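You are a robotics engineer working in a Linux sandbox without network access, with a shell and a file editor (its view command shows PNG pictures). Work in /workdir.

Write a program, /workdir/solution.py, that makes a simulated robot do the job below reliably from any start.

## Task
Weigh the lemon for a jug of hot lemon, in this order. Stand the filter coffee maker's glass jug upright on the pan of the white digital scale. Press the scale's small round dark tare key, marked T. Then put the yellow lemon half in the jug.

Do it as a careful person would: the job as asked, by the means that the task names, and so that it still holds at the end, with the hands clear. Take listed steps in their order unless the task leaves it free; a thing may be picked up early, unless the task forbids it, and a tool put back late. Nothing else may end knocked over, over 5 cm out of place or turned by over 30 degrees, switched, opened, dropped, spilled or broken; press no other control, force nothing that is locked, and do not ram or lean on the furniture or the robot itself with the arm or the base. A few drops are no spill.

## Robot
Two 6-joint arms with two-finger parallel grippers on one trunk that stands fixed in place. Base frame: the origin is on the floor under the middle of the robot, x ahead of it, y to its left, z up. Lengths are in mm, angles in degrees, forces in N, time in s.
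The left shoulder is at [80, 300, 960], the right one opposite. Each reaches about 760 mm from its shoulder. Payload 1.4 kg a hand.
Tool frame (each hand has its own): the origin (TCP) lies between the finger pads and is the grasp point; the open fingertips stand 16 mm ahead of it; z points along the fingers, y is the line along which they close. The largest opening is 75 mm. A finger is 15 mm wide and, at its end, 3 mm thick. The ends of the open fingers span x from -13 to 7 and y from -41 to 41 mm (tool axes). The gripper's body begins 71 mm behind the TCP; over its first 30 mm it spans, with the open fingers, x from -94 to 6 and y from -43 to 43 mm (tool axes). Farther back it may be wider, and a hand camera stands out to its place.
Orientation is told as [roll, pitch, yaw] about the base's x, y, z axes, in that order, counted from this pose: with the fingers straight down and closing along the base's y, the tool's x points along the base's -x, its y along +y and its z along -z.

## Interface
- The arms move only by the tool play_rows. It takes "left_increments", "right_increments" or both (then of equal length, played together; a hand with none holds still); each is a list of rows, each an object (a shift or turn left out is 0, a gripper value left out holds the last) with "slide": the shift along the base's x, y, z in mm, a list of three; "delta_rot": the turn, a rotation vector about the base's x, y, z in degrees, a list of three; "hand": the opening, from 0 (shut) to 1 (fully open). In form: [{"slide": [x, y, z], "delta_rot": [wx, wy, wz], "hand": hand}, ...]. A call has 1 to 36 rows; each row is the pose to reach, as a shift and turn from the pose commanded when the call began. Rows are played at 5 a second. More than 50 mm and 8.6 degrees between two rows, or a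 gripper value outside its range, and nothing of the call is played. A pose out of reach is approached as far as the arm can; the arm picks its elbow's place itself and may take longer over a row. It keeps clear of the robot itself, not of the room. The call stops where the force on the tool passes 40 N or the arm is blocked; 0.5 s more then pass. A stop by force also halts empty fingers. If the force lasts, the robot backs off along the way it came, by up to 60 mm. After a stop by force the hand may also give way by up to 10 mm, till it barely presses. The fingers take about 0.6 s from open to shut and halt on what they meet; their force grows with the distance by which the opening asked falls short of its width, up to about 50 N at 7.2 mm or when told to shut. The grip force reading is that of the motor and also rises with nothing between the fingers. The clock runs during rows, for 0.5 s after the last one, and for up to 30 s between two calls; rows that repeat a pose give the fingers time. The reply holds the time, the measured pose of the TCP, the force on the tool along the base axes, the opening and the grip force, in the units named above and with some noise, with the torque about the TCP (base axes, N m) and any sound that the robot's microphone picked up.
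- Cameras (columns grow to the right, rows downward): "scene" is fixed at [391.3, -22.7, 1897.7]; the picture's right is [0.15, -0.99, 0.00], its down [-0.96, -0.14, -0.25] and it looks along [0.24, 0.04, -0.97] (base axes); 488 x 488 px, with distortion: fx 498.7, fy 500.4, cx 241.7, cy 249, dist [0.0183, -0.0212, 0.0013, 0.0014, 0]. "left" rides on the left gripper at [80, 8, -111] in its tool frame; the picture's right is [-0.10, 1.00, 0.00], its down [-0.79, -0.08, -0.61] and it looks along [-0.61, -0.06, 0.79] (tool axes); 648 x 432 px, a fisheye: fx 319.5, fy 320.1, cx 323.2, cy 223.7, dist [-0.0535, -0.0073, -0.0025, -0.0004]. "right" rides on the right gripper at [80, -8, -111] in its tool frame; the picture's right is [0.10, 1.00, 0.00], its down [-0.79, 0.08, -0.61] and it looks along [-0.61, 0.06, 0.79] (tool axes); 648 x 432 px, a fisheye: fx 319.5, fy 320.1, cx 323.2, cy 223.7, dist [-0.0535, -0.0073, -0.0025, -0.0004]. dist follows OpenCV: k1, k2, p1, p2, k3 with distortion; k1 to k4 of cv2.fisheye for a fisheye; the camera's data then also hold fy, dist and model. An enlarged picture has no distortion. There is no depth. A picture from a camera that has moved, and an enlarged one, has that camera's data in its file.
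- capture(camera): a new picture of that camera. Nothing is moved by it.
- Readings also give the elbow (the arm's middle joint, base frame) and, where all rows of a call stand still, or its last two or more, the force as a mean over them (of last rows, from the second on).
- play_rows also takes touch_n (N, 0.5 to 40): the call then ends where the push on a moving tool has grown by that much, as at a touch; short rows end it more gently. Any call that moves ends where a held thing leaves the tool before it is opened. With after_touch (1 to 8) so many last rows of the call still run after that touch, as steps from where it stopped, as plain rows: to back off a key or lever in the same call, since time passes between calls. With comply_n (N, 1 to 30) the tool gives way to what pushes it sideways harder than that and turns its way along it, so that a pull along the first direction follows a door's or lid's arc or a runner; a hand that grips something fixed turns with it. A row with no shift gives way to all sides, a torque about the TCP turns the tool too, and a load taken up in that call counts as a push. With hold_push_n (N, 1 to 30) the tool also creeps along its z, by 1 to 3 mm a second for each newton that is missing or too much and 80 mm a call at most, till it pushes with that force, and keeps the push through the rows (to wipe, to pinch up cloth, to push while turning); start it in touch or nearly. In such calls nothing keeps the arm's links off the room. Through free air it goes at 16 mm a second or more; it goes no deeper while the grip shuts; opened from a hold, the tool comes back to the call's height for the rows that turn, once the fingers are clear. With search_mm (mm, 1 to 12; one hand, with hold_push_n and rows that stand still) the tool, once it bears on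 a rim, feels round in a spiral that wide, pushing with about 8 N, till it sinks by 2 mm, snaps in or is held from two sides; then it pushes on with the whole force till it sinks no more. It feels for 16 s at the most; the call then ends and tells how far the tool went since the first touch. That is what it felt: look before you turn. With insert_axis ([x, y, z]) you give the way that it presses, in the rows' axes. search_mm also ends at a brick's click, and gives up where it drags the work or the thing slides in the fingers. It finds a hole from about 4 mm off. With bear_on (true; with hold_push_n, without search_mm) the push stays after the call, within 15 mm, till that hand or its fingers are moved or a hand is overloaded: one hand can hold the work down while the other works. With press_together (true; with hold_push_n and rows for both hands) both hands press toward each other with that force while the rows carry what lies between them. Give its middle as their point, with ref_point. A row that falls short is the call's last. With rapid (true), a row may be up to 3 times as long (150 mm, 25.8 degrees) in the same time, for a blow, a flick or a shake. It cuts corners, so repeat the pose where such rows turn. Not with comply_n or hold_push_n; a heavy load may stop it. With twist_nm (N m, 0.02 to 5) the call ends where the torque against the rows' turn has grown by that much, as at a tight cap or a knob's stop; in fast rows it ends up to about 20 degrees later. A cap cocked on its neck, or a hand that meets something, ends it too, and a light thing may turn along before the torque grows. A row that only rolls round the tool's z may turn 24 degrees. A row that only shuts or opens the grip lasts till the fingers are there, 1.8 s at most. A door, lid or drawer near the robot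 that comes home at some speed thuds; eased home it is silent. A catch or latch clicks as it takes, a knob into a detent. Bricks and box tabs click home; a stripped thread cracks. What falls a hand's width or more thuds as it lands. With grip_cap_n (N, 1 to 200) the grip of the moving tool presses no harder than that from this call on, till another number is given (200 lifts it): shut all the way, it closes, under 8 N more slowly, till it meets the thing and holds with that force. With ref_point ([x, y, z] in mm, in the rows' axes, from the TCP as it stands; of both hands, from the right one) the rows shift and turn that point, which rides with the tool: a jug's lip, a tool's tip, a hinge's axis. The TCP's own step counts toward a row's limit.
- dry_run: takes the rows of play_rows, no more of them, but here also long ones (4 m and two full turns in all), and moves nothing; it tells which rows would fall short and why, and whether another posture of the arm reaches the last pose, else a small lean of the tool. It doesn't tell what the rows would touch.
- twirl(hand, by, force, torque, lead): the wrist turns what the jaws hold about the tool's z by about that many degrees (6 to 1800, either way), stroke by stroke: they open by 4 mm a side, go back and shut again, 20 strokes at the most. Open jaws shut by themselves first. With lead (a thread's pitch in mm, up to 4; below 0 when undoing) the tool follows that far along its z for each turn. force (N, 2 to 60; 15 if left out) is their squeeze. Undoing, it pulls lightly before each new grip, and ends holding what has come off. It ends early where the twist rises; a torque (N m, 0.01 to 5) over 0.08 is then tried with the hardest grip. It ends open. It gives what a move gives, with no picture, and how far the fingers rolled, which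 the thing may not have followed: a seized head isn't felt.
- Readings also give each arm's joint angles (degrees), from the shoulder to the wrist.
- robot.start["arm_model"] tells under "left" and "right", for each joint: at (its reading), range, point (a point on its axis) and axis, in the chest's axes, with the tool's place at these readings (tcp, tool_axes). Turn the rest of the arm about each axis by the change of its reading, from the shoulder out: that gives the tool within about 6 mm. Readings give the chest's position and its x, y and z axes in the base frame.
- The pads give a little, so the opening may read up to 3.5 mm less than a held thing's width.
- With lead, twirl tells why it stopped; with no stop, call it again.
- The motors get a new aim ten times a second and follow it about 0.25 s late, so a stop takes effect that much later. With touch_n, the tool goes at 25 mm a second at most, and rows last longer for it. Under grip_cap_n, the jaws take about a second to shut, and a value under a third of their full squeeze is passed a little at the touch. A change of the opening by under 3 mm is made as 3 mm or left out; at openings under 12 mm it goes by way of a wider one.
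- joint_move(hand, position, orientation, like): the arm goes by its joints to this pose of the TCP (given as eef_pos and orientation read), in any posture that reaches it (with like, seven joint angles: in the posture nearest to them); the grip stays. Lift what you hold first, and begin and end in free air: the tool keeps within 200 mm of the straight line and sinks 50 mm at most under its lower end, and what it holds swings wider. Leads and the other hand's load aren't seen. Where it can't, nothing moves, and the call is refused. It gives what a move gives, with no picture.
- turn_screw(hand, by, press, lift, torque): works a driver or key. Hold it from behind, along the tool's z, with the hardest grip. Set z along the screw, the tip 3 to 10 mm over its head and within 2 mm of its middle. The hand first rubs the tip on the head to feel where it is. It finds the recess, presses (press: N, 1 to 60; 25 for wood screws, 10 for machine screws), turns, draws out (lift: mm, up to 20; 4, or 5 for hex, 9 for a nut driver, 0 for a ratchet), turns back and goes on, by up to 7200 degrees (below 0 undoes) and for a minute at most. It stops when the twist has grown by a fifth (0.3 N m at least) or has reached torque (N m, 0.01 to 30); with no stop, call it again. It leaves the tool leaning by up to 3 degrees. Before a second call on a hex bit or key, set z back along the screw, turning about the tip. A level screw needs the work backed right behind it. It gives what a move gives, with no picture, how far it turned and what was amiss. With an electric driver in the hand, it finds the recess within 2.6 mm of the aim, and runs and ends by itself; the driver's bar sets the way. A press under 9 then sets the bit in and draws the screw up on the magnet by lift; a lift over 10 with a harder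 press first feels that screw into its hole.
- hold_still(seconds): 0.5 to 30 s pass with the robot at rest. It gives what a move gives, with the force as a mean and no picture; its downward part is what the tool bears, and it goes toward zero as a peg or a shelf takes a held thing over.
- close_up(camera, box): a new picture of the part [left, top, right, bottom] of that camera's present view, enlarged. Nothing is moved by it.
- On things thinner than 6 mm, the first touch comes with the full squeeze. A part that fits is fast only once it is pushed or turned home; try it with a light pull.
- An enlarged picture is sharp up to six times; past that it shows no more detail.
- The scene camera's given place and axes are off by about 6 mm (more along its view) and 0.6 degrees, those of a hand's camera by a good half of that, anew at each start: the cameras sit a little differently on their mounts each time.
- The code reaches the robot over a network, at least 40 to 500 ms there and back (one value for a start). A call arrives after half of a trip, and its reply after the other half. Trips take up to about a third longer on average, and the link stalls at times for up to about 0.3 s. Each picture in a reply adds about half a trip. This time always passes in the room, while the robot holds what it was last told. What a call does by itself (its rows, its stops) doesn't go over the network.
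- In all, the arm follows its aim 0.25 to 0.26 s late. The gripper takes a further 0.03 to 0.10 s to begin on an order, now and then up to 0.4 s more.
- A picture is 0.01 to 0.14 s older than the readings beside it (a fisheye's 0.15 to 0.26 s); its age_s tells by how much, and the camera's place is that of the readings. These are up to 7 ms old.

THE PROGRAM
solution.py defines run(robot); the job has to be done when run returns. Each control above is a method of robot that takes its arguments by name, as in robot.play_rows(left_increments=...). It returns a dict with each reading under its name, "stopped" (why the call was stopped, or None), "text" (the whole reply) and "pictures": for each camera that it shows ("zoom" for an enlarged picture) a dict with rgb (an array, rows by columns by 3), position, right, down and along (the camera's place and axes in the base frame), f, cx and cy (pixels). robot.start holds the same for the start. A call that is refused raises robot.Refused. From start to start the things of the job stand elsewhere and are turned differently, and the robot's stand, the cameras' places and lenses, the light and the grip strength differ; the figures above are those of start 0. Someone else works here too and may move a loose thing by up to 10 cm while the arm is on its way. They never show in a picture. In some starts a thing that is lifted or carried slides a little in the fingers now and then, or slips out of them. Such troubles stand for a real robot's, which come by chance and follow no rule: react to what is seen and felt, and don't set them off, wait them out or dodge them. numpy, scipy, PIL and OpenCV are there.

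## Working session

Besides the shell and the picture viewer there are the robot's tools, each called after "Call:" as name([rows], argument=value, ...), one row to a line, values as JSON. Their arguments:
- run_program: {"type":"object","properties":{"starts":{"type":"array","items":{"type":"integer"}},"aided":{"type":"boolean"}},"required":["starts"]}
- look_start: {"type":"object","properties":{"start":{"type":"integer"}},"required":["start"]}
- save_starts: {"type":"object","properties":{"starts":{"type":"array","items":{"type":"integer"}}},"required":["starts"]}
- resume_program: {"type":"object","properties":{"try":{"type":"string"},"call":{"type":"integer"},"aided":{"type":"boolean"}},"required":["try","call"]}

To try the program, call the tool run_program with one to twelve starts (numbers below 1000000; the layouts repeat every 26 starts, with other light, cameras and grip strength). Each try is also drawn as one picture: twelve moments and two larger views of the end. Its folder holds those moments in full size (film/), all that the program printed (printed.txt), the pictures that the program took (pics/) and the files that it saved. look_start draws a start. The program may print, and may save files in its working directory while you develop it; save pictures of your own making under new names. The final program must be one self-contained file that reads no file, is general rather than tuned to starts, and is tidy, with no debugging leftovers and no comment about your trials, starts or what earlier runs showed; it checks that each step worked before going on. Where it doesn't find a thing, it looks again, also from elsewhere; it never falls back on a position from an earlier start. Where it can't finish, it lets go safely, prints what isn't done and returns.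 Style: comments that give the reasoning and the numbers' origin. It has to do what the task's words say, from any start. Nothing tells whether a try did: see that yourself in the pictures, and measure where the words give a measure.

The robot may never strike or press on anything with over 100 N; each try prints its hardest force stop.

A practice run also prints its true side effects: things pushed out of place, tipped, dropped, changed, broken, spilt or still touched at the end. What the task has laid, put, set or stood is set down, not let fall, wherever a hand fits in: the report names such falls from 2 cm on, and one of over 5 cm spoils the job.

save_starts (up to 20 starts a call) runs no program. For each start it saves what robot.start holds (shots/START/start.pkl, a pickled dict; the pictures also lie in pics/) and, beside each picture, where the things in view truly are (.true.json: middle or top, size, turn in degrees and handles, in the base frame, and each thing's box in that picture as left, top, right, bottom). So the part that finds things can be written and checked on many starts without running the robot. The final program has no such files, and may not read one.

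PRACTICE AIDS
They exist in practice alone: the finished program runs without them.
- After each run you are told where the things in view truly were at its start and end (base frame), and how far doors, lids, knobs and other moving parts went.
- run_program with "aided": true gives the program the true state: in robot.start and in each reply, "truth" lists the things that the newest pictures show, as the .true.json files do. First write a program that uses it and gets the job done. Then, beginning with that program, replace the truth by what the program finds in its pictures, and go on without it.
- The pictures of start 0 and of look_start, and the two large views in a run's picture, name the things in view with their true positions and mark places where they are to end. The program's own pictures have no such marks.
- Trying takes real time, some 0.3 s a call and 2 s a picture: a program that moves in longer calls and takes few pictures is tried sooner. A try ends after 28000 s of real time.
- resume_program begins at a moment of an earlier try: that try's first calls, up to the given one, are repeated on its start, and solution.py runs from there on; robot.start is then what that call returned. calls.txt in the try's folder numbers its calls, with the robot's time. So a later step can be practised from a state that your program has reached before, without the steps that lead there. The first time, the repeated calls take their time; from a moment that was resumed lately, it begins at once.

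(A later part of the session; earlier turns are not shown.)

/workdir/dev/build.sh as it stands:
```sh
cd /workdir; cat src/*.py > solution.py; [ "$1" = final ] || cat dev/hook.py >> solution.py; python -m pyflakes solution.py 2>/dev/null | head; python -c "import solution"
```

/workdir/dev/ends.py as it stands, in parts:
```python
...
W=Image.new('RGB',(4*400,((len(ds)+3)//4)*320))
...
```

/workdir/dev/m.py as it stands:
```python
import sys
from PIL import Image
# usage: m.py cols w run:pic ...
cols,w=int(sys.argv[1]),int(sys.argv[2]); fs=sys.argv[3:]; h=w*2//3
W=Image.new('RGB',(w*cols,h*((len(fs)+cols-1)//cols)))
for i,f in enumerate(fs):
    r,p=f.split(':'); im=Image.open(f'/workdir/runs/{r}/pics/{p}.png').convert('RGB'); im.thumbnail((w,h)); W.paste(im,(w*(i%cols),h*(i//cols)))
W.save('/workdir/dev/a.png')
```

```bash
cd /workdir; cut -c1-190 runs/059_start10422/log.txt; ls runs/059_start10422/pics | grep png | tr '\n' ' '
```

```text
l go_by_joints #1 t222.1 [460.9 250.4 968.2] h -0 err [ 0.9  0.4 -1.8] [-0.   0.5  0. ] F [4.1 1.3 0.3] g 74.9 0.0
  see #2 v0 fingers 0.58 [460.5 250.2 967. ] h -179.9 tilt 115.5  
r go_by_joints #4 t223.7 [ 399.9 -300.   969.6] h -1 err [-0.1  0.  -0.4] [-0.1 -0.3 -0.5] F [1.6 2.  0.1] g 74.5 0.0
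  see #5 v1 fingers 0.57 [ 397.2 -298.7  968.8] h 179.6 tilt 134.7  
  see #7 v2 scale 0.81 [ 704.5 -164.5  803.9] h 0.0 tilt 0.1  
  see #8 v3 jug 0.50 [ 716.3 -155.4  815.5] h -30.2 tilt 1.5  
  see #9 v4 jug 0.50 [ 716.9 -156.5  811.8] h -29.9 tilt 1.4  
  see #10 v5 scale 0.81 [ 704.4 -164.5  804. ] h 0.1 tilt 0.5  
  see #11 v6 jug 0.48 [ 721.2 -167.1  821.8] h -26.1 tilt 0.3  
  see #11 v7 scale 0.71 [ 703.  -171.6  824.3] h 0.3 tilt 0.3  
  see #12 v8 scale 0.81 [ 704.4 -164.4  804. ] h 0.1 tilt 0.1  
  INJUG False 13 
  see #14 v10 scale 0.83 [ 704.4 -164.4  803.9] h 0.1 tilt 0.1  
  see #15 v11 lemon 0.00 [ 697.5 -132.2  938. ] h -20.8 tilt 45.0  NONE
r move #17 t240.1 [ 399.5 -299.4  970.1] h 0 err [-0.5  0.6  0.1] [ 0.1 -0.   0.1] F [ 3.4 -0.7  1.5] g 74.5 0.1
  see #18 v12 lemon 0.90 [ 618.7 -293.3  807.2] h -2.5 tilt 2.0  
r move #19 t244.3 [ 552.7 -293.9  889.6] h 1 err [ 0.4  0.2 -0. ] [-0.1 -0.2  0.2] F [-4.2  0.7  0.5] g 74.5 0.1
  see #20 v13 lemon 0.93 [ 618.6 -294.7  806.2] h 1.4 tilt 0.6  
r move #21 t248.5 [ 602.8 -285.5  858.7] h -29 err [ 0.1  0.2 -0.7] [0.1 0.  0.1] F [-5.4 -1.3  0.3] g 74.5 0.1
  see #22 v14 lemon 0.88 [ 620.8 -289.7  801.7] h -0.1 tilt 3.7  
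r move #23 t250.9 [ 622.4 -286.5  837. ] h -28 err [ 4.3  1.7 16.1] [ 0.1 -1.4  0.3] F [-8.2  0.1  4.8] g 74.5 0.0
  see #24 v15 lemon 0.89 [ 620.7 -293.8  799.9] h -6.6 tilt 3.6  
r move #25 t253.4 [ 623.3 -287.2  836.2] h -28 err [ 5.3  5.1 21.1] [ 0.  -1.5  0.8] F [0.3 1.8 9.1] g 74.5 0.0
r push_down #26 t254.4 [ 622.9 -286.7  837.5] h -27 1.5 F [6.3 0.9 4.9] g 74.5 0.0
r grip #28 t260.8 [ 626.8 -288.3  842.2] h -27 0 F [0.6 1.3 0.2] g 0.8 0.0
SETBACK the fingers missed the lemon
r grip #30 t263.1 [ 626.6 -288.4  842.3] h -27 75.0 F [ 0.1 -0.4  0.3] g 74.9 0.0
r move #31 t265.3 [ 581.  -266.1  900.2] h -27 err [-2.  -0.1 -5.4] [0.2 0.6 0.2] F [ 5.8  0.2 -1.2] g 74.9 0.0
r move #32 t268.8 [ 399.1 -300.7  970.7] h -0 err [-0.9 -0.7  0.7] [ 0.3 -0.  -0.3] F [2.7 0.5 1.8] g 74.9 0.0
r go_by_joints #33 t269.6 [ 399.5 -299.9  970.5] h -0 err [-0.5  0.1  0.5] [ 0.1 -0.  -0.1] F [-0.7  0.2  1. ] g 74.9 0.2
  see #35 v16 scale 0.82 [ 704.5 -164.6  803.2] h 0.1 tilt 0.5  
  see #36 v17 jug 0.44 [ 722.7 -163.8  821. ] h -26.1 tilt 0.0  
  see #36 v18 scale 0.71 [ 702.9 -169.6  822.8] h 0.6 tilt 0.3  
  see #37 v19 scale 0.82 [ 704.5 -164.5  803.3] h 0.1 tilt 0.1  
  INJUG False 38 
  see #39 v21 scale 0.82 [ 704.5 -164.5  803.1] h 0.1 tilt 0.2  
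  see #40 v22 lemon 0.00 [ 696.  -104.8 1043.2] h -20.8 tilt 50.6  NONE
r move #42 t278.1 [ 400.  -300.3  970.1] h -0 err [ 0.  -0.3  0.1] [-0.1 -0.1  0. ] F [3.3 0.1 1.1] g 74.9 0.0
  see #43 v23 lemon 0.89 [ 611.3 -286.3  807.9] h -2.9 tilt 0.8  
r move #44 t282.2 [ 544.  -287.4  890. ] h 1 err [-0.9  0.6  0.4] [ 0.  -0.1 -0. ] F [-3.8 -1.5  0.6] g 74.9 0.0
  see #45 v24 lemon 0.89 [ 616.4 -284.3  805.5] h -5.2 tilt 0.4  
r move #46 t287.1 [ 605.9 -299.3  859.5] h 51 err [ 0.8 -0.7  0.7] [-0.  -0.3 -0.3] F [-4.3  0.8 -0.5] g 74.9 0.0
  see #47 v25 lemon 0.81 [ 621.2 -297.   799.2] h -15.5 tilt 5.6  
r move #48 t289.5 [ 620.2 -298.2  819.5] h 51 err [0.9 1.2 1. ] [-0.1 -0.3  0.1] F [-7.1  0.1  0.8] g 74.9 0.0
  see #49 v26 lemon 0.61 [ 620.8 -291.4  797.6] h -10.0 tilt 6.2  
r move #50 t291.4 [ 622.2 -297.2  817.1] h 51 err [ 3.4 -3.4  4.2] [ 0.  -0.9 -0.1] F [ 4.  -1.6  4.7] g 74.9 0.2
r push_down #51 t292.4 [ 621.2 -297.5  816.6] h 51 1.5 F [-5.3  0.6  3.1] g 74.9 0.1
r grip #53 t296.0 [ 620.8 -298.7  817.4] h 50 0 F [-6.4  1.1 -0.3] g 47.9 9.0
r move #54 t297.8 [ 615.5 -300.9  838.7] h 51 err [2.9 0.7 0.8] [-0.  -0.6 -0. ] F [ 4.   0.6 -0.9] g 47.9 8.7
r move #55 t303.1 [ 713.3 -164.9  981.5] h 15 err [0.7 0.3 1.3] [ 0.  -0.2 -0.1] F [-8.5 -2.6 -2.3] g 47.9 8.7
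  see #56 v27 jug 0.45 [ 720.5 -164.6  829.7] h -26.1 tilt 0.4  
  REL [16.1 -0.1 25.8] tilt 0.4 
r move #57 t305.8 [ 711.  -166.9  989.1] h 19 err [0.4 0.1 0.1] [-0.   0.1 -0.2] F [-0.1  0.2 -2.2] g 47.9 8.7
  see #58 v28 jug 0.50 [ 722.2 -169.5  831.3] h -26.3 tilt 0.9  
  REL [17.7 -5.  27.4] tilt 0.9 
r move #59 t307.8 [ 710.7 -170.2  974.3] h 19 err [-1.2  0.6 -6.3] [-0.   0.4  0.1] F [0.8 0.4 1.6] g 47.9 9.0
r move #60 t309.6 [ 710.3 -171.   954.3] h 19 err [-1.6 -0.2 -3.3] [-0.1  0.5 -0.1] F [-5.1  0.   0.3] g 47.9 9.0
   61 heard: thud
r grip #61 t311.0 [ 712.3 -170.9  956.8] h 19 60 F [-2.4  0.7  1.6] g 59.7 0.1
r move #62 t313.3 [ 711.9 -170.7 1013.1] h 19 err [-0.   0.1 10.5] [ 0.2 -1.   0.1] F [-7.4 -0.2 -4.4] g 59.7 0.0
r move #63 t315.5 [ 645.  -193.3 1048.6] h 18 err [-0.6 -0.2 -3.3] [-0.1  0.7 -0.3] F [7.4 2.  0.9] g 59.7 0.0
r move #64 t319.4 [ 398.4 -301.6  970.4] h -0 err [-1.6 -1.6  0.4] [ 0.2 -0.1 -0.3] F [2.6 0.6 0.8] g 74.9 0.1
r go_by_joints #65 t320.2 [ 398.8 -299.9  970. ] h -0 err [-1.2  0.1  0. ] [ 0.1 -0.1 -0.1] F [-1.1 -0.4  0.9] g 74.9 0.1
  see #67 v29 jug 0.50 [ 721.9 -166.8  822. ] h -25.7 tilt 0.7  
  see #67 v30 scale 0.70 [ 704.  -170.   823.9] h 0.3 tilt 0.2  
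  see #68 v31 scale 0.80 [ 704.3 -164.4  804.3] h 0.1 tilt 0.2  
  see #70 v32 scale 0.80 [ 704.2 -164.3  804.6] h 0.1 tilt 0.2  
  see #71 v33 lemon 0.34 [ 713.1 -150.4  851.9] h -45.9 tilt 74.0  NONE
  INJUG True 71 
  see #72 v35 scale 0.80 [ 704.3 -164.4  804. ] h 0.1 tilt 0.2  
  digits 73 2
168_left.png 169_left.png 171_right.png 172_right.png 173_scene.png 174_scene.png 175_scene.png 176_scene.png 177_right.png 178_scene.png 179_zoom.png 180_scene.png 181_zoom.png 182_right.png 184_right.png 186_right.png 188_right.png 191_right.png 202_right.png 203_scene.png 204_right.png 205_scene.png 206_zoom.png 207_scene.png 208_zoom.png 209_right.png 211_right.png 213_right.png 215_right.png 217_right.png 225_right.png 227_right.png 236_right.png 237_right.png 238_scene.png 239_zoom.png 240_scene.png 241_zoom.png 242_scene.png 243_zoom.png 
```

```bash
cd /workdir; python3 dev/m.py 3 600 059_start10422:186_right 059_start10422:188_right 059_start10422:191_right 059_start10422:213_right 059_start10422:215_right 059_start10422:217_right
```

```text
(no output)
```

View /workdir/dev/a.png

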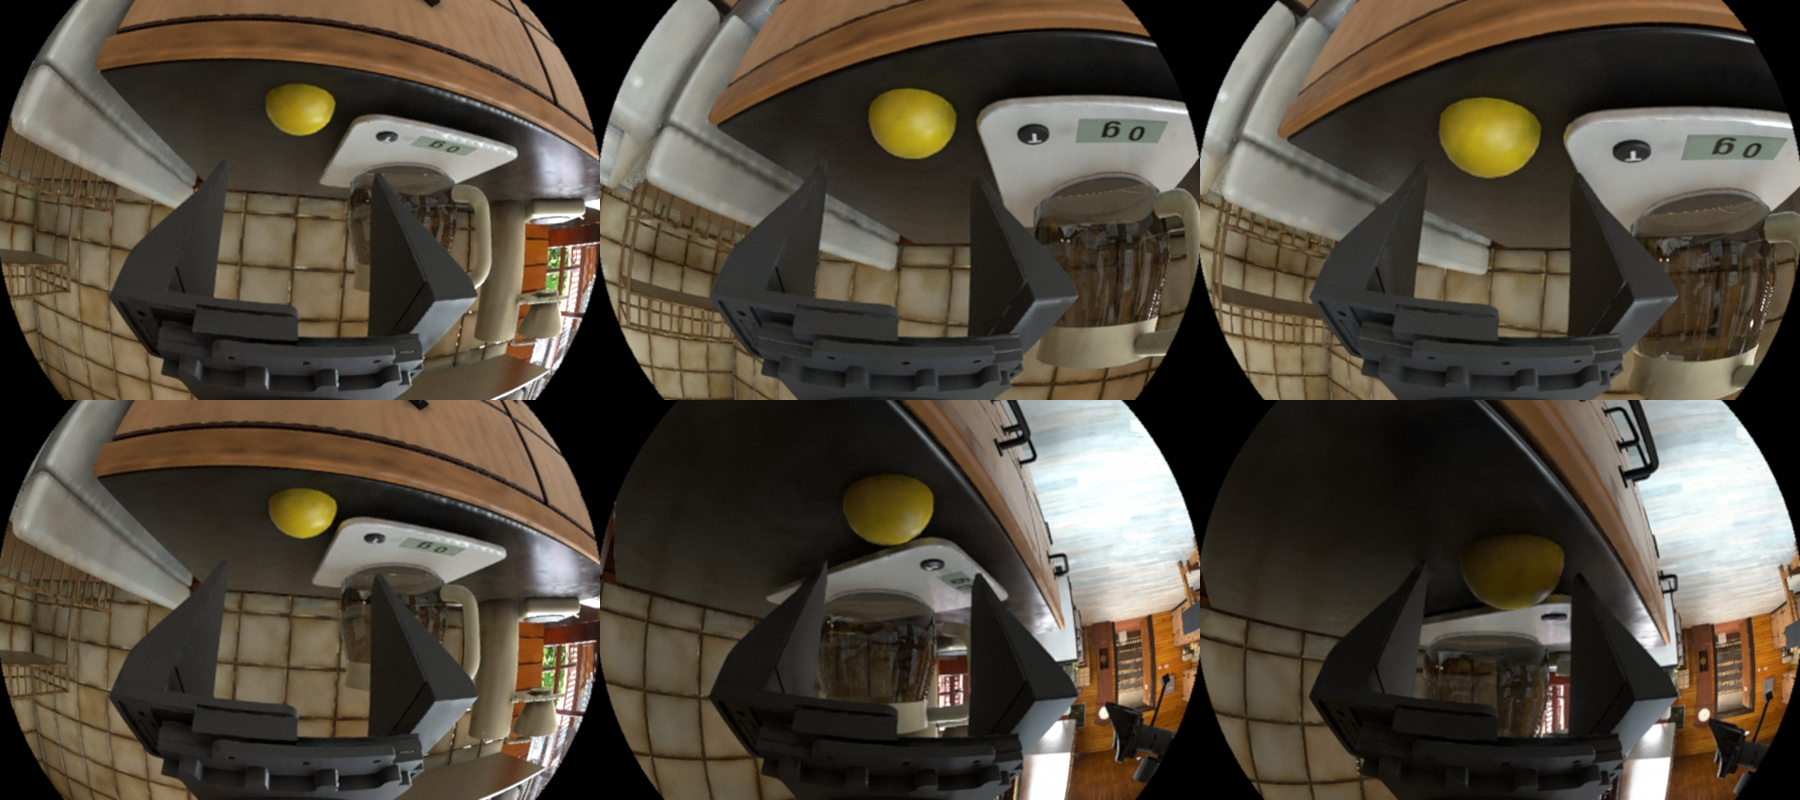

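```bash
cd /workdir; sh dev/build.sh final; awk 'length>100' solution.py; diff solution.py dev/solution_run058.py; cp solution.py dev/solution_run060.py
```

```text
1363,1365c1363
<         # At first, the lemon may seem 15 mm off just because the hand has swung; that is made
<         # good on the way down. Beside it, the open fingers have 11 mm to spare on each side.
<         for play, height, speed, shaded in (22, 4, 60, False), (11, 0, 20, True):
---
>         for height, speed, shaded in (4, 60, False), (0, 20, True):
1367,1368c1365,1367
<             seen = arm.look().locate(SAME_LEMON, lemon, play + 4) or shaded and lemon
<             require(seen and apart(seen.place, lemon.place) < play, "the lemon has been moved")
---
>             seen = arm.look().locate(SAME_LEMON, lemon, 15) or shaded and lemon
>             # The open fingers have 11 mm to spare on each side.
>             require(seen and apart(seen.place, lemon.place) < 11, "the lemon has been moved")
```

Call:
run_program(starts=[13000,13001,13002,13004,13005,13006,13007,13008,13011,13012,13014,13019])

```text
start 13000: the program ran to its end; ended at 206 s after 119 calls; force stops 0; side effects: none; picture: runs/060_start13000/film.png
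truly, at the start (base frame, mm): coffee jug middle [740.0, 251.0, 892.0], turned -168.0 degrees; kitchen scale pan top [678.0, -48.0, 808.0], turned -90.0 degrees; kitchen scale tare button middle [574.0, -103.0, 809.0], slid to -0.0 (shut 0.0, open 2.0); lemon half middle [717.0, -300.0, 803.0], turned 47.0 degrees; corner cupboard second drawer middle [643.0, -250.0, 678.0], slid to 0.0 (shut 0.0, open 266.0); coffee maker switch middle [714.0, 336.0, 814.0], turned to 0.0 degrees (shut 0.0, open 50.0); corner cupboard first drawer middle [643.0, 150.0, 678.0], slid to 0.0 (shut 0.0, open 266.0); kitchen scale middle [660.0, -48.0, 799.0], turned -90.0 degrees; coffee filter cone middle [764.0, 256.0, 1023.0], turned -148.0 degrees; filter coffee maker middle [789.0, 216.0, 944.0], turned -148.0 degrees
truly, at the end (base frame, mm): coffee jug middle [658.0, -31.0, 872.0], turned 149.0 degrees; kitchen scale pan top [678.0, -48.0, 808.0], turned -90.0 degrees; kitchen scale tare button middle [574.0, -103.0, 809.0], slid to -0.0 (shut 0.0, open 2.0); lemon half middle [683.0, -41.0, 825.0], turned 71.0 degrees; coffee maker switch middle [714.0, 336.0, 814.0], turned to 0.0 degrees (shut 0.0, open 50.0); coffee filter cone middle [764.0, 256.0, 1023.0], turned -148.0 degrees; corner cupboard first drawer middle [643.0, 150.0, 678.0], slid to 0.0 (shut 0.0, open 266.0); filter coffee maker middle [789.0, 216.0, 944.0], turned -148.0 degrees; corner cupboard second drawer middle [643.0, -250.0, 678.0], slid to 0.0 (shut 0.0, open 266.0); kitchen scale middle [660.0, -48.0, 799.0], turned -90.0 degrees; mug middle [783.0, 247.0, 1228.0], turned -170.0 degrees; mug middle [783.0, 132.0, 1228.0], turned -170.0 degrees
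truly, parts that move: kitchen scale tare button slides from 0 (shut) to 2 (open) mm: -0 at the start, -0 to 2 on the way, -0 at the end; corner cupboard second drawer slides from 0 (shut) to 266 (open) mm: 0 at the start, 0 to 0 on the way, 0 at the end; coffee maker switch turns from 0 (shut) to 50 (open) degrees: 0 at the start, 0 to 0 on the way, 0 at the end; corner cupboard first drawer slides from 0 (shut) to 266 (open) mm: 0 at the start, 0 to 0 on the way, 0 at the end
Setback in putting the lemon in the jug: the lemon has been moved
Done: the jug stands on the tared scale, with the lemon in it.

start 13001: the program ran to its end; ended at 190 s after 105 calls; force stops 0; side effects: none; picture: runs/060_start13001/film.png
truly, at the start (base frame, mm): coffee jug middle [740.0, 251.0, 892.0], turned -168.0 degrees; kitchen scale pan top [606.0, -100.0, 808.0], turned -90.0 degrees; kitchen scale tare button middle [502.0, -155.0, 809.0], slid to -0.0 (shut 0.0, open 2.0); lemon half middle [563.0, -288.0, 803.0], turned -143.0 degrees; kitchen scale middle [588.0, -100.0, 799.0], turned -90.0 degrees; corner cupboard second drawer middle [643.0, -250.0, 678.0], slid to 0.0 (shut 0.0, open 266.0); coffee maker switch middle [714.0, 336.0, 814.0], turned to 0.0 degrees (shut 0.0, open 50.0); corner cupboard first drawer middle [643.0, 150.0, 678.0], slid to 0.0 (shut 0.0, open 266.0); coffee filter cone middle [764.0, 256.0, 1023.0], turned -148.0 degrees; filter coffee maker middle [789.0, 216.0, 944.0], turned -148.0 degrees
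truly, at the end (base frame, mm): coffee jug middle [594.0, -87.0, 872.0], turned 144.0 degrees; kitchen scale pan top [606.0, -100.0, 808.0], turned -90.0 degrees; kitchen scale tare button middle [502.0, -155.0, 809.0], slid to -0.0 (shut 0.0, open 2.0); lemon half middle [613.0, -100.0, 825.0], turned -124.0 degrees; coffee maker switch middle [714.0, 336.0, 814.0], turned to 0.0 degrees (shut 0.0, open 50.0); coffee filter cone middle [764.0, 256.0, 1023.0], turned -148.0 degrees; kitchen scale middle [588.0, -100.0, 799.0], turned -90.0 degrees; corner cupboard first drawer middle [643.0, 150.0, 678.0], slid to 0.0 (shut 0.0, open 266.0); filter coffee maker middle [789.0, 216.0, 944.0], turned -148.0 degrees; corner cupboard second drawer middle [643.0, -250.0, 678.0], slid to 0.0 (shut 0.0, open 266.0); mug middle [783.0, 247.0, 1228.0], turned -170.0 degrees; mug middle [783.0, 132.0, 1228.0], turned -170.0 degrees
truly, parts that move: kitchen scale tare button slides from 0 (shut) to 2 (open) mm: -0 at the start, -0 to 2 on the way, -0 at the end; corner cupboard second drawer slides from 0 (shut) to 266 (open) mm: 0 at the start, 0 to 0 on the way, 0 at the end; coffee maker switch turns from 0 (shut) to 50 (open) degrees: 0 at the start, 0 to 0 on the way, 0 at the end; corner cupboard first drawer slides from 0 (shut) to 266 (open) mm: 0 at the start, 0 to 0 on the way, 0 at the end
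Done: the jug stands on the tared scale, with the lemon in it.

start 13002: the program ran to its end; ended at 222 s after 132 calls; force stops 0; side effects: none; picture: runs/060_start13002/film.png
truly, at the start (base frame, mm): coffee jug middle [740.0, 251.0, 892.0], turned -168.0 degrees; kitchen scale pan top [678.0, -147.0, 808.0], turned -90.0 degrees; kitchen scale tare button middle [574.0, -202.0, 809.0], slid to -0.0 (shut 0.0, open 2.0); lemon half middle [644.0, -383.0, 803.0], turned -22.0 degrees; kitchen scale middle [660.0, -147.0, 799.0], turned -90.0 degrees; corner cupboard second drawer middle [643.0, -250.0, 678.0], slid to 0.0 (shut 0.0, open 266.0); coffee maker switch middle [714.0, 336.0, 814.0], turned to 0.0 degrees (shut 0.0, open 50.0); corner cupboard first drawer middle [643.0, 150.0, 678.0], slid to 0.0 (shut 0.0, open 266.0); coffee filter cone middle [764.0, 256.0, 1023.0], turned -148.0 degrees; filter coffee maker middle [789.0, 216.0, 944.0], turned -148.0 degrees
truly, at the end (base frame, mm): coffee jug middle [660.0, -138.0, 872.0], turned 146.0 degrees; kitchen scale pan top [678.0, -147.0, 808.0], turned -90.0 degrees; kitchen scale tare button middle [574.0, -202.0, 809.0], slid to -0.0 (shut 0.0, open 2.0); lemon half middle [688.0, -144.0, 825.0], turned 7.0 degrees; coffee filter cone middle [764.0, 256.0, 1023.0], turned -148.0 degrees; coffee maker switch middle [714.0, 336.0, 814.0], turned to 0.0 degrees (shut 0.0, open 50.0); kitchen scale middle [660.0, -147.0, 799.0], turned -90.0 degrees; corner cupboard first drawer middle [643.0, 150.0, 678.0], slid to 0.0 (shut 0.0, open 266.0); filter coffee maker middle [789.0, 216.0, 944.0], turned -148.0 degrees; corner cupboard second drawer middle [643.0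, -250.0, 678.0], slid to 0.0 (shut 0.0, open 266.0); mug middle [783.0, 247.0, 1228.0], turned -170.0 degrees; mug middle [783.0, 132.0, 1228.0], turned -170.0 degrees
truly, parts that move: kitchen scale tare button slides from 0 (shut) to 2 (open) mm: -0 at the start, -0 to 2 on the way, -0 at the end; corner cupboard second drawer slides from 0 (shut) to 266 (open) mm: 0 at the start, 0 to 0 on the way, 0 at the end; coffee maker switch turns from 0 (shut) to 50 (open) degrees: 0 at the start, 0 to 0 on the way, 0 at the end; corner cupboard first drawer slides from 0 (shut) to 266 (open) mm: 0 at the start, 0 to 0 on the way, 0 at the end
Setback in putting the lemon in the jug: stopped in row 6 (right hand): the held thing left the tool; the commanded pose is now the measured one
Done: the jug stands on the tared scale, with the lemon in it.

start 13004: the program ran to its end; ended at 229 s after 124 calls; force stops 0; side effects: none; picture: runs/060_start13004/film.png
truly, at the start (base frame, mm): coffee jug middle [740.0, 251.0, 892.0], turned -168.0 degrees; kitchen scale pan top [678.0, -61.0, 808.0], turned -90.0 degrees; kitchen scale tare button middle [574.0, -116.0, 809.0], slid to -0.0 (shut 0.0, open 2.0); lemon half middle [692.0, -211.0, 803.0], turned -115.0 degrees; corner cupboard second drawer middle [643.0, -250.0, 678.0], slid to 0.0 (shut 0.0, open 266.0); coffee maker switch middle [714.0, 336.0, 814.0], turned to 0.0 degrees (shut 0.0, open 50.0); corner cupboard first drawer middle [643.0, 150.0, 678.0], slid to 0.0 (shut 0.0, open 266.0); kitchen scale middle [660.0, -61.0, 799.0], turned -90.0 degrees; coffee filter cone middle [764.0, 256.0, 1023.0], turned -148.0 degrees; filter coffee maker middle [789.0, 216.0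, 944.0], turned -148.0 degrees
truly, at the end (base frame, mm): coffee jug middle [653.0, -47.0, 872.0], turned 151.0 degrees; kitchen scale pan top [678.0, -61.0, 808.0], turned -90.0 degrees; kitchen scale tare button middle [574.0, -116.0, 809.0], slid to -0.0 (shut 0.0, open 2.0); lemon half middle [677.0, -58.0, 825.0], turned -102.0 degrees; coffee filter cone middle [764.0, 256.0, 1023.0], turned -148.0 degrees; coffee maker switch middle [714.0, 336.0, 814.0], turned to 0.0 degrees (shut 0.0, open 50.0); corner cupboard first drawer middle [643.0, 150.0, 678.0], slid to 0.0 (shut 0.0, open 266.0); filter coffee maker middle [789.0, 216.0, 944.0], turned -148.0 degrees; corner cupboard second drawer middle [643.0, -250.0, 678.0], slid to 0.0 (shut 0.0, open 266.0); kitchen scale middle [660.0, -61.0, 799.0], turned -90.0 degrees; mug middle [783.0, 247.0, 1228.0], turned -170.0 degrees; mug middle [783.0, 132.0, 1228.0], turned -170.0 degrees
truly, parts that move: kitchen scale tare button slides from 0 (shut) to 2 (open) mm: -0 at the start, -0 to 2 on the way, -0 at the end; corner cupboard second drawer slides from 0 (shut) to 266 (open) mm: 0 at the start, 0 to 0 on the way, 0 at the end; coffee maker switch turns from 0 (shut) to 50 (open) degrees: 0 at the start, 0 to 0 on the way, 0 at the end; corner cupboard first drawer slides from 0 (shut) to 266 (open) mm: 0 at the start, 0 to 0 on the way, 0 at the end
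Setback in putting the lemon in the jug: the lemon has been moved
Done: the jug stands on the tared scale, with the lemon in it.

start 13005: the program ran to its end; ended at 246 s after 132 calls; force stops 0; side effects: none; picture: runs/060_start13005/film.png
truly, at the start (base frame, mm): coffee jug middle [740.0, 201.0, 892.0], turned -168.0 degrees; kitchen scale pan top [678.0, -208.0, 808.0], turned -90.0 degrees; kitchen scale tare button middle [574.0, -263.0, 809.0], slid to -0.0 (shut 0.0, open 2.0); lemon half middle [669.0, -362.0, 803.0], turned -174.0 degrees; kitchen scale middle [660.0, -208.0, 799.0], turned -90.0 degrees; corner cupboard second drawer middle [643.0, -300.0, 678.0], slid to 0.0 (shut 0.0, open 266.0); coffee maker switch middle [714.0, 286.0, 814.0], turned to 0.0 degrees (shut 0.0, open 50.0); corner cupboard first drawer middle [643.0, 100.0, 678.0], slid to 0.0 (shut 0.0, open 266.0); coffee filter cone middle [764.0, 206.0, 1023.0], turned -148.0 degrees; filter coffee maker middle [789.0, 166.0, 944.0], turned -148.0 degrees
truly, at the end (base frame, mm): coffee jug middle [655.0, -197.0, 872.0], turned 150.0 degrees; kitchen scale pan top [678.0, -208.0, 808.0], turned -90.0 degrees; kitchen scale tare button middle [574.0, -263.0, 809.0], slid to -0.0 (shut 0.0, open 2.0); lemon half middle [673.0, -209.0, 825.0], turned -152.0 degrees; coffee maker switch middle [714.0, 286.0, 814.0], turned to 0.0 degrees (shut 0.0, open 50.0); coffee filter cone middle [764.0, 206.0, 1023.0], turned -148.0 degrees; kitchen scale middle [660.0, -208.0, 799.0], turned -90.0 degrees; filter coffee maker middle [789.0, 166.0, 944.0], turned -148.0 degrees; corner cupboard first drawer middle [643.0, 100.0, 678.0], slid to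 0.0 (shut 0.0, open 266.0); corner cupboard second drawer middle [643.0, -300.0, 678.0], slid to 0.0 (shut 0.0, open 266.0); mug middle [783.0, 197.0, 1228.0], turned -170.0 degrees
truly, parts that move: kitchen scale tare button slides from 0 (shut) to 2 (open) mm: -0 at the start, -0 to 2 on the way, -0 at the end; corner cupboard second drawer slides from 0 (shut) to 266 (open) mm: 0 at the start, 0 to 0 on the way, 0 at the end; coffee maker switch turns from 0 (shut) to 50 (open) degrees: 0 at the start, 0 to 0 on the way, 0 at the end; corner cupboard first drawer slides from 0 (shut) to 266 (open) mm: 0 at the start, 0 to 0 on the way, 0 at the end
Done: the jug stands on the tared scale, with the lemon in it.

start 13006: the program ran to its end; ended at 170 s after 103 calls; force stops 0; side effects: none; picture: runs/060_start13006/film.png
truly, at the start (base frame, mm): coffee jug middle [790.0, 251.0, 892.0], turned -168.0 degrees; kitchen scale pan top [698.0, -100.0, 808.0], turned -90.0 degrees; kitchen scale tare button middle [594.0, -155.0, 809.0], slid to -0.0 (shut 0.0, open 2.0); lemon half middle [603.0, -258.0, 803.0], turned -89.0 degrees; kitchen scale middle [680.0, -100.0, 799.0], turned -90.0 degrees; corner cupboard second drawer middle [693.0, -250.0, 678.0], slid to 0.0 (shut 0.0, open 266.0); coffee maker switch middle [764.0, 336.0, 814.0], turned to 0.0 degrees (shut 0.0, open 50.0); corner cupboard first drawer middle [693.0, 150.0, 678.0], slid to 0.0 (shut 0.0, open 266.0); coffee filter cone middle [814.0, 256.0, 1023.0], turned -148.0 degrees
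truly, at the end (base frame, mm): coffee jug middle [678.0, -89.0, 872.0], turned 147.0 degrees; kitchen scale pan top [698.0, -100.0, 808.0], turned -90.0 degrees; kitchen scale tare button middle [594.0, -155.0, 809.0], slid to -0.0 (shut 0.0, open 2.0); lemon half middle [700.0, -101.0, 825.0], turned -76.0 degrees; coffee filter cone middle [814.0, 256.0, 1023.0], turned -148.0 degrees; coffee maker switch middle [764.0, 336.0, 814.0], turned to 0.0 degrees (shut 0.0, open 50.0); kitchen scale middle [680.0, -100.0, 799.0], turned -90.0 degrees; corner cupboard first drawer middle [693.0, 150.0, 678.0], slid to 0.0 (shut 0.0, open 266.0); corner cupboard second drawer middle [693.0, -250.0, 678.0], slid to 0.0 (shut 0.0, open 266.0); filter coffee maker middle [839.0, 216.0, 944.0], turned -148.0 degrees
truly, parts that move: kitchen scale tare button slides from 0 (shut) to 2 (open) mm: -0 at the start, -0 to 2 on the way, -0 at the end; corner cupboard second drawer slides from 0 (shut) to 266 (open) mm: 0 at the start, 0 to 0 on the way, 0 at the end; coffee maker switch turns from 0 (shut) to 50 (open) degrees: 0 at the start, 0 to 0 on the way, 0 at the end; corner cupboard first drawer slides from 0 (shut) to 266 (open) mm: 0 at the start, 0 to 0 on the way, 0 at the end
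Done: the jug stands on the tared scale, with the lemon in it.

start 13007: the program ran to its end; ended at 229 s after 120 calls; force stops 0; side effects: none; picture: runs/060_start13007/film.png
truly, at the start (base frame, mm): coffee jug middle [740.0, 201.0, 892.0], turned -168.0 degrees; kitchen scale pan top [645.0, -150.0, 808.0], turned -90.0 degrees; kitchen scale tare button middle [541.0, -205.0, 809.0], slid to -0.0 (shut 0.0, open 2.0); lemon half middle [654.0, -458.0, 803.0], turned -37.0 degrees; kitchen scale middle [627.0, -150.0, 799.0], turned -90.0 degrees; corner cupboard second drawer middle [643.0, -300.0, 678.0], slid to 0.0 (shut 0.0, open 266.0); coffee maker switch middle [714.0, 286.0, 814.0], turned to 0.0 degrees (shut 0.0, open 50.0); corner cupboard first drawer middle [643.0, 100.0, 678.0], slid to 0.0 (shut 0.0, open 266.0); coffee filter cone middle [764.0, 206.0, 1023.0], turned -148.0 degrees; filter coffee maker middle [789.0, 166.0, 944.0], turned -148.0 degrees
truly, at the end (base frame, mm): coffee jug middle [626.0, -134.0, 872.0], turned 142.0 degrees; kitchen scale pan top [645.0, -150.0, 808.0], turned -90.0 degrees; kitchen scale tare button middle [541.0, -205.0, 809.0], slid to -0.0 (shut 0.0, open 2.0); lemon half middle [639.0, -152.0, 825.0], turned -11.0 degrees; coffee maker switch middle [714.0, 286.0, 814.0], turned to 0.0 degrees (shut 0.0, open 50.0); coffee filter cone middle [764.0, 206.0, 1023.0], turned -148.0 degrees; kitchen scale middle [627.0, -150.0, 799.0], turned -90.0 degrees; filter coffee maker middle [789.0, 166.0, 944.0], turned -148.0 degrees; corner cupboard second drawer middle [643.0, -300.0, 678.0], slid to 0.0 (shut 0.0, open 266.0); corner cupboard first drawer middle [643.0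, 100.0, 678.0], slid to 0.0 (shut 0.0, open 266.0); mug middle [783.0, 197.0, 1228.0], turned -170.0 degrees
truly, parts that move: kitchen scale tare button slides from 0 (shut) to 2 (open) mm: -0 at the start, -0 to 2 on the way, -0 at the end; corner cupboard second drawer slides from 0 (shut) to 266 (open) mm: 0 at the start, 0 to 0 on the way, 0 at the end; coffee maker switch turns from 0 (shut) to 50 (open) degrees: 0 at the start, 0 to 0 on the way, 0 at the end; corner cupboard first drawer slides from 0 (shut) to 266 (open) mm: 0 at the start, 0 to 0 on the way, 0 at the end
Setback in putting the lemon in the jug: the lemon has been moved
Done: the jug stands on the tared scale, with the lemon in it.

start 13008: the program ran to its end; ended at 177 s after 122 calls; force stops 0; side effects: none; picture: runs/060_start13008/film.png
truly, at the start (base frame, mm): coffee jug middle [690.0, 251.0, 892.0], turned -168.0 degrees; kitchen scale pan top [678.0, -100.0, 808.0], turned -90.0 degrees; kitchen scale tare button middle [574.0, -155.0, 809.0], slid to -0.0 (shut 0.0, open 2.0); lemon half middle [548.0, -249.0, 803.0], turned 99.0 degrees; coffee maker switch middle [664.0, 336.0, 814.0], turned to 0.0 degrees (shut 0.0, open 50.0); corner cupboard second drawer middle [593.0, -250.0, 678.0], slid to 0.0 (shut 0.0, open 266.0); corner cupboard first drawer middle [593.0, 150.0, 678.0], slid to 0.0 (shut 0.0, open 266.0); kitchen scale middle [660.0, -100.0, 799.0], turned -90.0 degrees; coffee filter cone middle [714.0, 256.0, 1023.0], turned -148.0 degrees; filter coffee maker middle [739.0, 216.0, 944.0], turned -148.0 degrees
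truly, at the end (base frame, mm): coffee jug middle [660.0, -86.0, 872.0], turned 148.0 degrees; kitchen scale pan top [678.0, -100.0, 808.0], turned -90.0 degrees; kitchen scale tare button middle [574.0, -155.0, 809.0], slid to -0.0 (shut 0.0, open 2.0); lemon half middle [686.0, -98.0, 825.0], turned 109.0 degrees; coffee filter cone middle [714.0, 256.0, 1023.0], turned -148.0 degrees; coffee maker switch middle [664.0, 336.0, 814.0], turned to 0.0 degrees (shut 0.0, open 50.0); filter coffee maker middle [739.0, 216.0, 944.0], turned -148.0 degrees; corner cupboard first drawer middle [593.0, 150.0, 678.0], slid to 0.0 (shut 0.0, open 266.0); corner cupboard second drawer middle [593.0, -250.0, 678.0], slid to 0.0 (shut 0.0, open 266.0); kitchen scale middle [660.0, -100.0, 799.0], turned -90.0 degrees; mug middle [733.0, 247.0, 1228.0], turned -170.0 degrees; mug middle [733.0, 132.0, 1228.0], turned -170.0 degrees; mug middle [733.0, 17.0, 1228.0], turned -170.0 degrees
truly, parts that move: kitchen scale tare button slides from 0 (shut) to 2 (open) mm: -0 at the start, -0 to 2 on the way, -0 at the end; coffee maker switch turns from 0 (shut) to 50 (open) degrees: 0 at the start, 0 to 0 on the way, 0 at the end; corner cupboard second drawer slides from 0 (shut) to 266 (open) mm: 0 at the start, 0 to 0 on the way, 0 at the end; corner cupboard first drawer slides from 0 (shut) to 266 (open) mm: 0 at the start, 0 to 0 on the way, 0 at the end
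Setback in putting the lemon in the jug: the lemon has been moved
Done: the jug stands on the tared scale, with the lemon in it.

start 13011: the program ran to its end; ended at 198 s after 105 calls; force stops 0; side effects: none; picture: runs/060_start13011/film.png
truly, at the start (base frame, mm): coffee jug middle [740.0, 251.0, 892.0], turned -168.0 degrees; kitchen scale pan top [617.0, -100.0, 808.0], turned -90.0 degrees; kitchen scale tare button middle [513.0, -155.0, 809.0], slid to -0.0 (shut 0.0, open 2.0); lemon half middle [626.0, -358.0, 803.0], turned -74.0 degrees; kitchen scale middle [599.0, -100.0, 799.0], turned -90.0 degrees; corner cupboard second drawer middle [643.0, -250.0, 678.0], slid to 0.0 (shut 0.0, open 266.0); coffee maker switch middle [714.0, 336.0, 814.0], turned to 0.0 degrees (shut 0.0, open 50.0); corner cupboard first drawer middle [643.0, 150.0, 678.0], slid to 0.0 (shut 0.0, open 266.0); coffee filter cone middle [764.0, 256.0, 1023.0], turned -148.0 degrees; filter coffee maker middle [789.0, 216.0, 944.0], turned -148.0 degrees
truly, at the end (base frame, mm): coffee jug middle [602.0, -85.0, 872.0], turned 144.0 degrees; kitchen scale pan top [617.0, -100.0, 808.0], turned -90.0 degrees; kitchen scale tare button middle [513.0, -155.0, 809.0], slid to -0.0 (shut 0.0, open 2.0); lemon half middle [620.0, -101.0, 825.0], turned -48.0 degrees; coffee maker switch middle [714.0, 336.0, 814.0], turned to 0.0 degrees (shut 0.0, open 50.0); coffee filter cone middle [764.0, 256.0, 1023.0], turned -148.0 degrees; kitchen scale middle [599.0, -100.0, 799.0], turned -90.0 degrees; corner cupboard first drawer middle [643.0, 150.0, 678.0], slid to 0.0 (shut 0.0, open 266.0); filter coffee maker middle [789.0, 216.0, 944.0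], turned -148.0 degrees; corner cupboard second drawer middle [643.0, -250.0, 678.0], slid to 0.0 (shut 0.0, open 266.0); mug middle [783.0, 247.0, 1228.0], turned -170.0 degrees; mug middle [783.0, 132.0, 1228.0], turned -170.0 degrees
truly, parts that move: kitchen scale tare button slides from 0 (shut) to 2 (open) mm: -0 at the start, -0 to 2 on the way, -0 at the end; corner cupboard second drawer slides from 0 (shut) to 266 (open) mm: 0 at the start, 0 to 0 on the way, 0 at the end; coffee maker switch turns from 0 (shut) to 50 (open) degrees: 0 at the start, 0 to 0 on the way, 0 at the end; corner cupboard first drawer slides from 0 (shut) to 266 (open) mm: 0 at the start, 0 to 0 on the way, 0 at the end
Done: the jug stands on the tared scale, with the lemon in it.

start 13012: the program ran to its end; ended at 215 s after 120 calls; force stops 0; side effects: none; picture: runs/060_start13012/film.png
truly, at the start (base frame, mm): coffee jug middle [690.0, 251.0, 892.0], turned -168.0 degrees; kitchen scale pan top [628.0, -42.0, 808.0], turned -90.0 degrees; kitchen scale tare button middle [524.0, -97.0, 809.0], slid to -0.0 (shut 0.0, open 2.0); lemon half middle [711.0, -194.0, 803.0], turned -110.0 degrees; coffee maker switch middle [664.0, 336.0, 814.0], turned to 0.0 degrees (shut 0.0, open 50.0); corner cupboard second drawer middle [593.0, -250.0, 678.0], slid to 0.0 (shut 0.0, open 266.0); corner cupboard first drawer middle [593.0, 150.0, 678.0], slid to 0.0 (shut 0.0, open 266.0); kitchen scale middle [610.0, -42.0, 799.0], turned -90.0 degrees; coffee filter cone middle [714.0, 256.0, 1023.0], turned -148.0 degrees; filter coffee maker middle [739.0, 216.0, 944.0], turned -148.0 degrees
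truly, at the end (base frame, mm): coffee jug middle [605.0, -29.0, 872.0], turned 148.0 degrees; kitchen scale pan top [628.0, -42.0, 808.0], turned -90.0 degrees; kitchen scale tare button middle [524.0, -97.0, 809.0], slid to -0.0 (shut 0.0, open 2.0); lemon half middle [621.0, -42.0, 825.0], turned -100.0 degrees; coffee filter cone middle [714.0, 256.0, 1023.0], turned -148.0 degrees; coffee maker switch middle [664.0, 336.0, 814.0], turned to 0.0 degrees (shut 0.0, open 50.0); filter coffee maker middle [739.0, 216.0, 944.0], turned -148.0 degrees; corner cupboard second drawer middle [593.0, -250.0, 678.0], slid to 0.0 (shut 0.0, open 266.0); corner cupboard first drawer middle [593.0, 150.0, 678.0], slid to 0.0 (shut 0.0, open 266.0); kitchen scale middle [610.0, -42.0, 799.0], turned -90.0 degrees; mug middle [733.0, 247.0, 1228.0], turned -170.0 degrees; mug middle [733.0, 132.0, 1228.0], turned -170.0 degrees; mug middle [733.0, 17.0, 1228.0], turned -170.0 degrees
truly, parts that move: kitchen scale tare button slides from 0 (shut) to 2 (open) mm: -0 at the start, -0 to 2 on the way, -0 at the end; coffee maker switch turns from 0 (shut) to 50 (open) degrees: 0 at the start, 0 to 0 on the way, 0 at the end; corner cupboard second drawer slides from 0 (shut) to 266 (open) mm: 0 at the start, 0 to 0 on the way, 0 at the end; corner cupboard first drawer slides from 0 (shut) to 266 (open) mm: 0 at the start, 0 to 0 on the way, 0 at the end
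Setback in putting the lemon in the jug: the lemon has been moved
Done: the jug stands on the tared scale, with the lemon in it.

start 13014: the program ran to its end; ended at 286 s after 178 calls; force stops 0; side effects: none; picture: runs/060_start13014/film.png
truly, at the start (base frame, mm): coffee jug middle [740.0, 251.0, 892.0], turned -168.0 degrees; kitchen scale pan top [678.0, -176.0, 808.0], turned -90.0 degrees; kitchen scale tare button middle [574.0, -231.0, 809.0], slid to -0.0 (shut 0.0, open 2.0); lemon half middle [680.0, -377.0, 803.0], turned 147.0 degrees; kitchen scale middle [660.0, -176.0, 799.0], turned -90.0 degrees; corner cupboard second drawer middle [643.0, -250.0, 678.0], slid to 0.0 (shut 0.0, open 266.0); coffee maker switch middle [714.0, 336.0, 814.0], turned to 0.0 degrees (shut 0.0, open 50.0); corner cupboard first drawer middle [643.0, 150.0, 678.0], slid to 0.0 (shut 0.0, open 266.0); coffee filter cone middle [764.0, 256.0, 1023.0], turned -148.0 degrees; filter coffee maker middle [789.0, 216.0, 944.0], turned -148.0 degrees
truly, at the end (base frame, mm): coffee jug middle [661.0, -161.0, 872.0], turned 141.0 degrees; kitchen scale pan top [678.0, -176.0, 808.0], turned -90.0 degrees; kitchen scale tare button middle [574.0, -231.0, 809.0], slid to -0.0 (shut 0.0, open 2.0); lemon half middle [676.0, -177.0, 825.0], turned -154.0 degrees; coffee filter cone middle [764.0, 256.0, 1023.0], turned -148.0 degrees; coffee maker switch middle [714.0, 336.0, 814.0], turned to 0.0 degrees (shut 0.0, open 50.0); kitchen scale middle [660.0, -176.0, 799.0], turned -90.0 degrees; corner cupboard first drawer middle [643.0, 150.0, 678.0], slid to 0.0 (shut 0.0, open 266.0); filter coffee maker middle [789.0, 216.0, 944.0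], turned -148.0 degrees; corner cupboard second drawer middle [643.0, -250.0, 678.0], slid to 0.0 (shut 0.0, open 266.0); mug middle [783.0, 247.0, 1228.0], turned -170.0 degrees; mug middle [783.0, 132.0, 1228.0], turned -170.0 degrees
truly, parts that move: kitchen scale tare button slides from 0 (shut) to 2 (open) mm: -0 at the start, -0 to 2 on the way, -0 at the end; corner cupboard second drawer slides from 0 (shut) to 266 (open) mm: 0 at the start, 0 to 0 on the way, 0 at the end; coffee maker switch turns from 0 (shut) to 50 (open) degrees: 0 at the start, 0 to 0 on the way, 0 at the end; corner cupboard first drawer slides from 0 (shut) to 266 (open) mm: 0 at the start, 0 to 0 on the way, 0 at the end
Setback in putting the lemon in the jug: the lemon has been moved
Setback in putting the lemon in the jug: stopped in row 4 (right hand): the held thing left the tool; the commanded pose is now the measured one
Setback in putting the lemon in the jug: stopped in row 10 (right hand): the held thing left the tool; the commanded pose is now the measured one
Done: the jug stands on the tared scale, with the lemon in it.

start 13019: the program ran to its end; ended at 187 s after 105 calls; force stops 0; side effects: none; picture: runs/060_start13019/film.png
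truly, at the start (base frame, mm): coffee jug middle [740.0, 251.0, 892.0], turned -168.0 degrees; kitchen scale pan top [614.0, -100.0, 808.0], turned -90.0 degrees; kitchen scale tare button middle [510.0, -155.0, 809.0], slid to -0.0 (shut 0.0, open 2.0); lemon half middle [721.0, -284.0, 803.0], turned 99.0 degrees; kitchen scale middle [596.0, -100.0, 799.0], turned -90.0 degrees; corner cupboard second drawer middle [643.0, -250.0, 678.0], slid to 0.0 (shut 0.0, open 266.0); coffee maker switch middle [714.0, 336.0, 814.0], turned to 0.0 degrees (shut 0.0, open 50.0); corner cupboard first drawer middle [643.0, 150.0, 678.0], slid to 0.0 (shut 0.0, open 266.0); coffee filter cone middle [764.0, 256.0, 1023.0], turned -148.0 degrees; filter coffee maker middle [789.0, 216.0, 944.0], turned -148.0 degrees
truly, at the end (base frame, mm): coffee jug middle [601.0, -85.0, 872.0], turned 144.0 degrees; kitchen scale pan top [614.0, -100.0, 808.0], turned -90.0 degrees; kitchen scale tare button middle [510.0, -155.0, 809.0], slid to -0.0 (shut 0.0, open 2.0); lemon half middle [610.0, -101.0, 825.0], turned 119.0 degrees; coffee filter cone middle [764.0, 256.0, 1023.0], turned -148.0 degrees; coffee maker switch middle [714.0, 336.0, 814.0], turned to 0.0 degrees (shut 0.0, open 50.0); kitchen scale middle [596.0, -100.0, 799.0], turned -90.0 degrees; corner cupboard first drawer middle [643.0, 150.0, 678.0], slid to 0.0 (shut 0.0, open 266.0); filter coffee maker middle [789.0, 216.0, 944.0], turned -148.0 degrees; corner cupboard second drawer middle [643.0, -250.0, 678.0], slid to 0.0 (shut 0.0, open 266.0); mug middle [783.0, 247.0, 1228.0], turned -170.0 degrees; mug middle [783.0, 132.0, 1228.0], turned -170.0 degrees
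truly, parts that move: kitchen scale tare button slides from 0 (shut) to 2 (open) mm: -0 at the start, -0 to 2 on the way, -0 at the end; corner cupboard second drawer slides from 0 (shut) to 266 (open) mm: 0 at the start, 0 to 0 on the way, 0 at the end; coffee maker switch turns from 0 (shut) to 50 (open) degrees: 0 at the start, 0 to 0 on the way, 0 at the end; corner cupboard first drawer slides from 0 (shut) to 266 (open) mm: 0 at the start, 0 to 0 on the way, 0 at the end
Done: the jug stands on the tared scale, with the lemon in it.
```

```bash
cd /workdir; cat dev/ends.py; python3 - <<'EOF'
import numpy as np
rows={13000:((658,-31),149,(678,-48),(683,-41)),13001:((594,-87),144,(606,-100),(613,-100)),13002:((660,-138),146,(678,-147),(688,-144)),
13004:((653,-47),151,(678,-61),(677,-58)),13005:((655,-197),150,(678,-208),(673,-209)),13006:((678,-89),147,(698,-100),(700,-101)),
13007:((626,-134),142,(645,-150),(639,-152)),13008:((660,-86),148,(678,-100),(686,-98)),13011:((602,-85),144,(617,-100),(620,-101)),
13012:((605,-29),148,(628,-42),(621,-42)),13014:((661,-161),141,(678,-176),(676,-177)),13019:((601,-85),144,(614,-100),(610,-101))}
for k,(j,y,p,l) in rows.items():
    ax=np.array(j)+24.5*np.array([np.cos(np.radians(y+180)),np.sin(np.radians(y+180))])
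    print(k,'jug axis off pan middle %.1f'%np.linalg.norm(ax-p),'lemon off jug axis %.1f'%np.linalg.norm(ax-l))
EOF
python3 - <<'EOF'
import glob
from PIL import Image, ImageDraw
rs=sorted(glob.glob('/workdir/runs/060_*')); W=Image.new('RGB',(6*320,4*260))
for i,r in enumerate(rs):
    zs=sorted(glob.glob(r+'/pics/*_zoom.png'))
    for k,z in enumerate((zs[-2],zs[-1])):
        im=Image.open(z).convert('RGB'); im.thumbnail((320,260)); ImageDraw.Draw(im).text((4,4),r[-5:],fill='red'); W.paste(im,(320*(i%6),260*(2*(i//6)+k)))
W.save('/workdir/dev/a.png')
EOF
```

```text
import sys,glob
from PIL import Image,ImageDraw
ds=sorted(glob.glob(f'/workdir/runs/{sys.argv[1]}_*'),key=lambda x:int(x.split('start')[1]))
W=Image.new('RGB',(4*400,((len(ds)+3)//4)*320))
for i,d in enumerate(ds):
    z=sorted(glob.glob(d+'/pics/*_zoom.png'))
    a=Image.open(z[-2]).convert('RGB').resize((240,240)); b=Image.open(z[-1]).convert('RGB').resize((160,160))
    f=Image.open(sorted(glob.glob(d+'/film/*.png'))[-1]).convert('RGB').resize((160,160))
    x,y=(i%4)*400,(i//4)*320
    W.paste(a,(x,y+20));W.paste(b,(x+240,y));W.paste(f,(x+240,y+160))
    ImageDraw.Draw(W).text((x+4,y+4),d.split('start')[1],fill='yellow')
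W.save('/workdir/dev/a.png')
13000 jug axis off pan middle 4.5 lemon off jug axis 4.8
13001 jug axis off pan middle 7.9 lemon off jug axis 1.6
13002 jug axis off pan middle 5.2 lemon off jug axis 10.9
13004 jug axis off pan middle 4.2 lemon off jug axis 2.7
13005 jug axis off pan middle 2.2 lemon off jug axis 3.2
13006 jug axis off pan middle 2.4 lemon off jug axis 2.0
13007 jug axis off pan middle 1.0 lemon off jug axis 6.9
13008 jug axis off pan middle 3.0 lemon off jug axis 5.3
13011 jug axis off pan middle 4.9 lemon off jug axis 2.4
13012 jug axis off pan middle 2.2 lemon off jug axis 4.8
13014 jug axis off pan middle 2.1 lemon off jug axis 4.1
13019 jug axis off pan middle 6.8 lemon off jug axis 10.9
```

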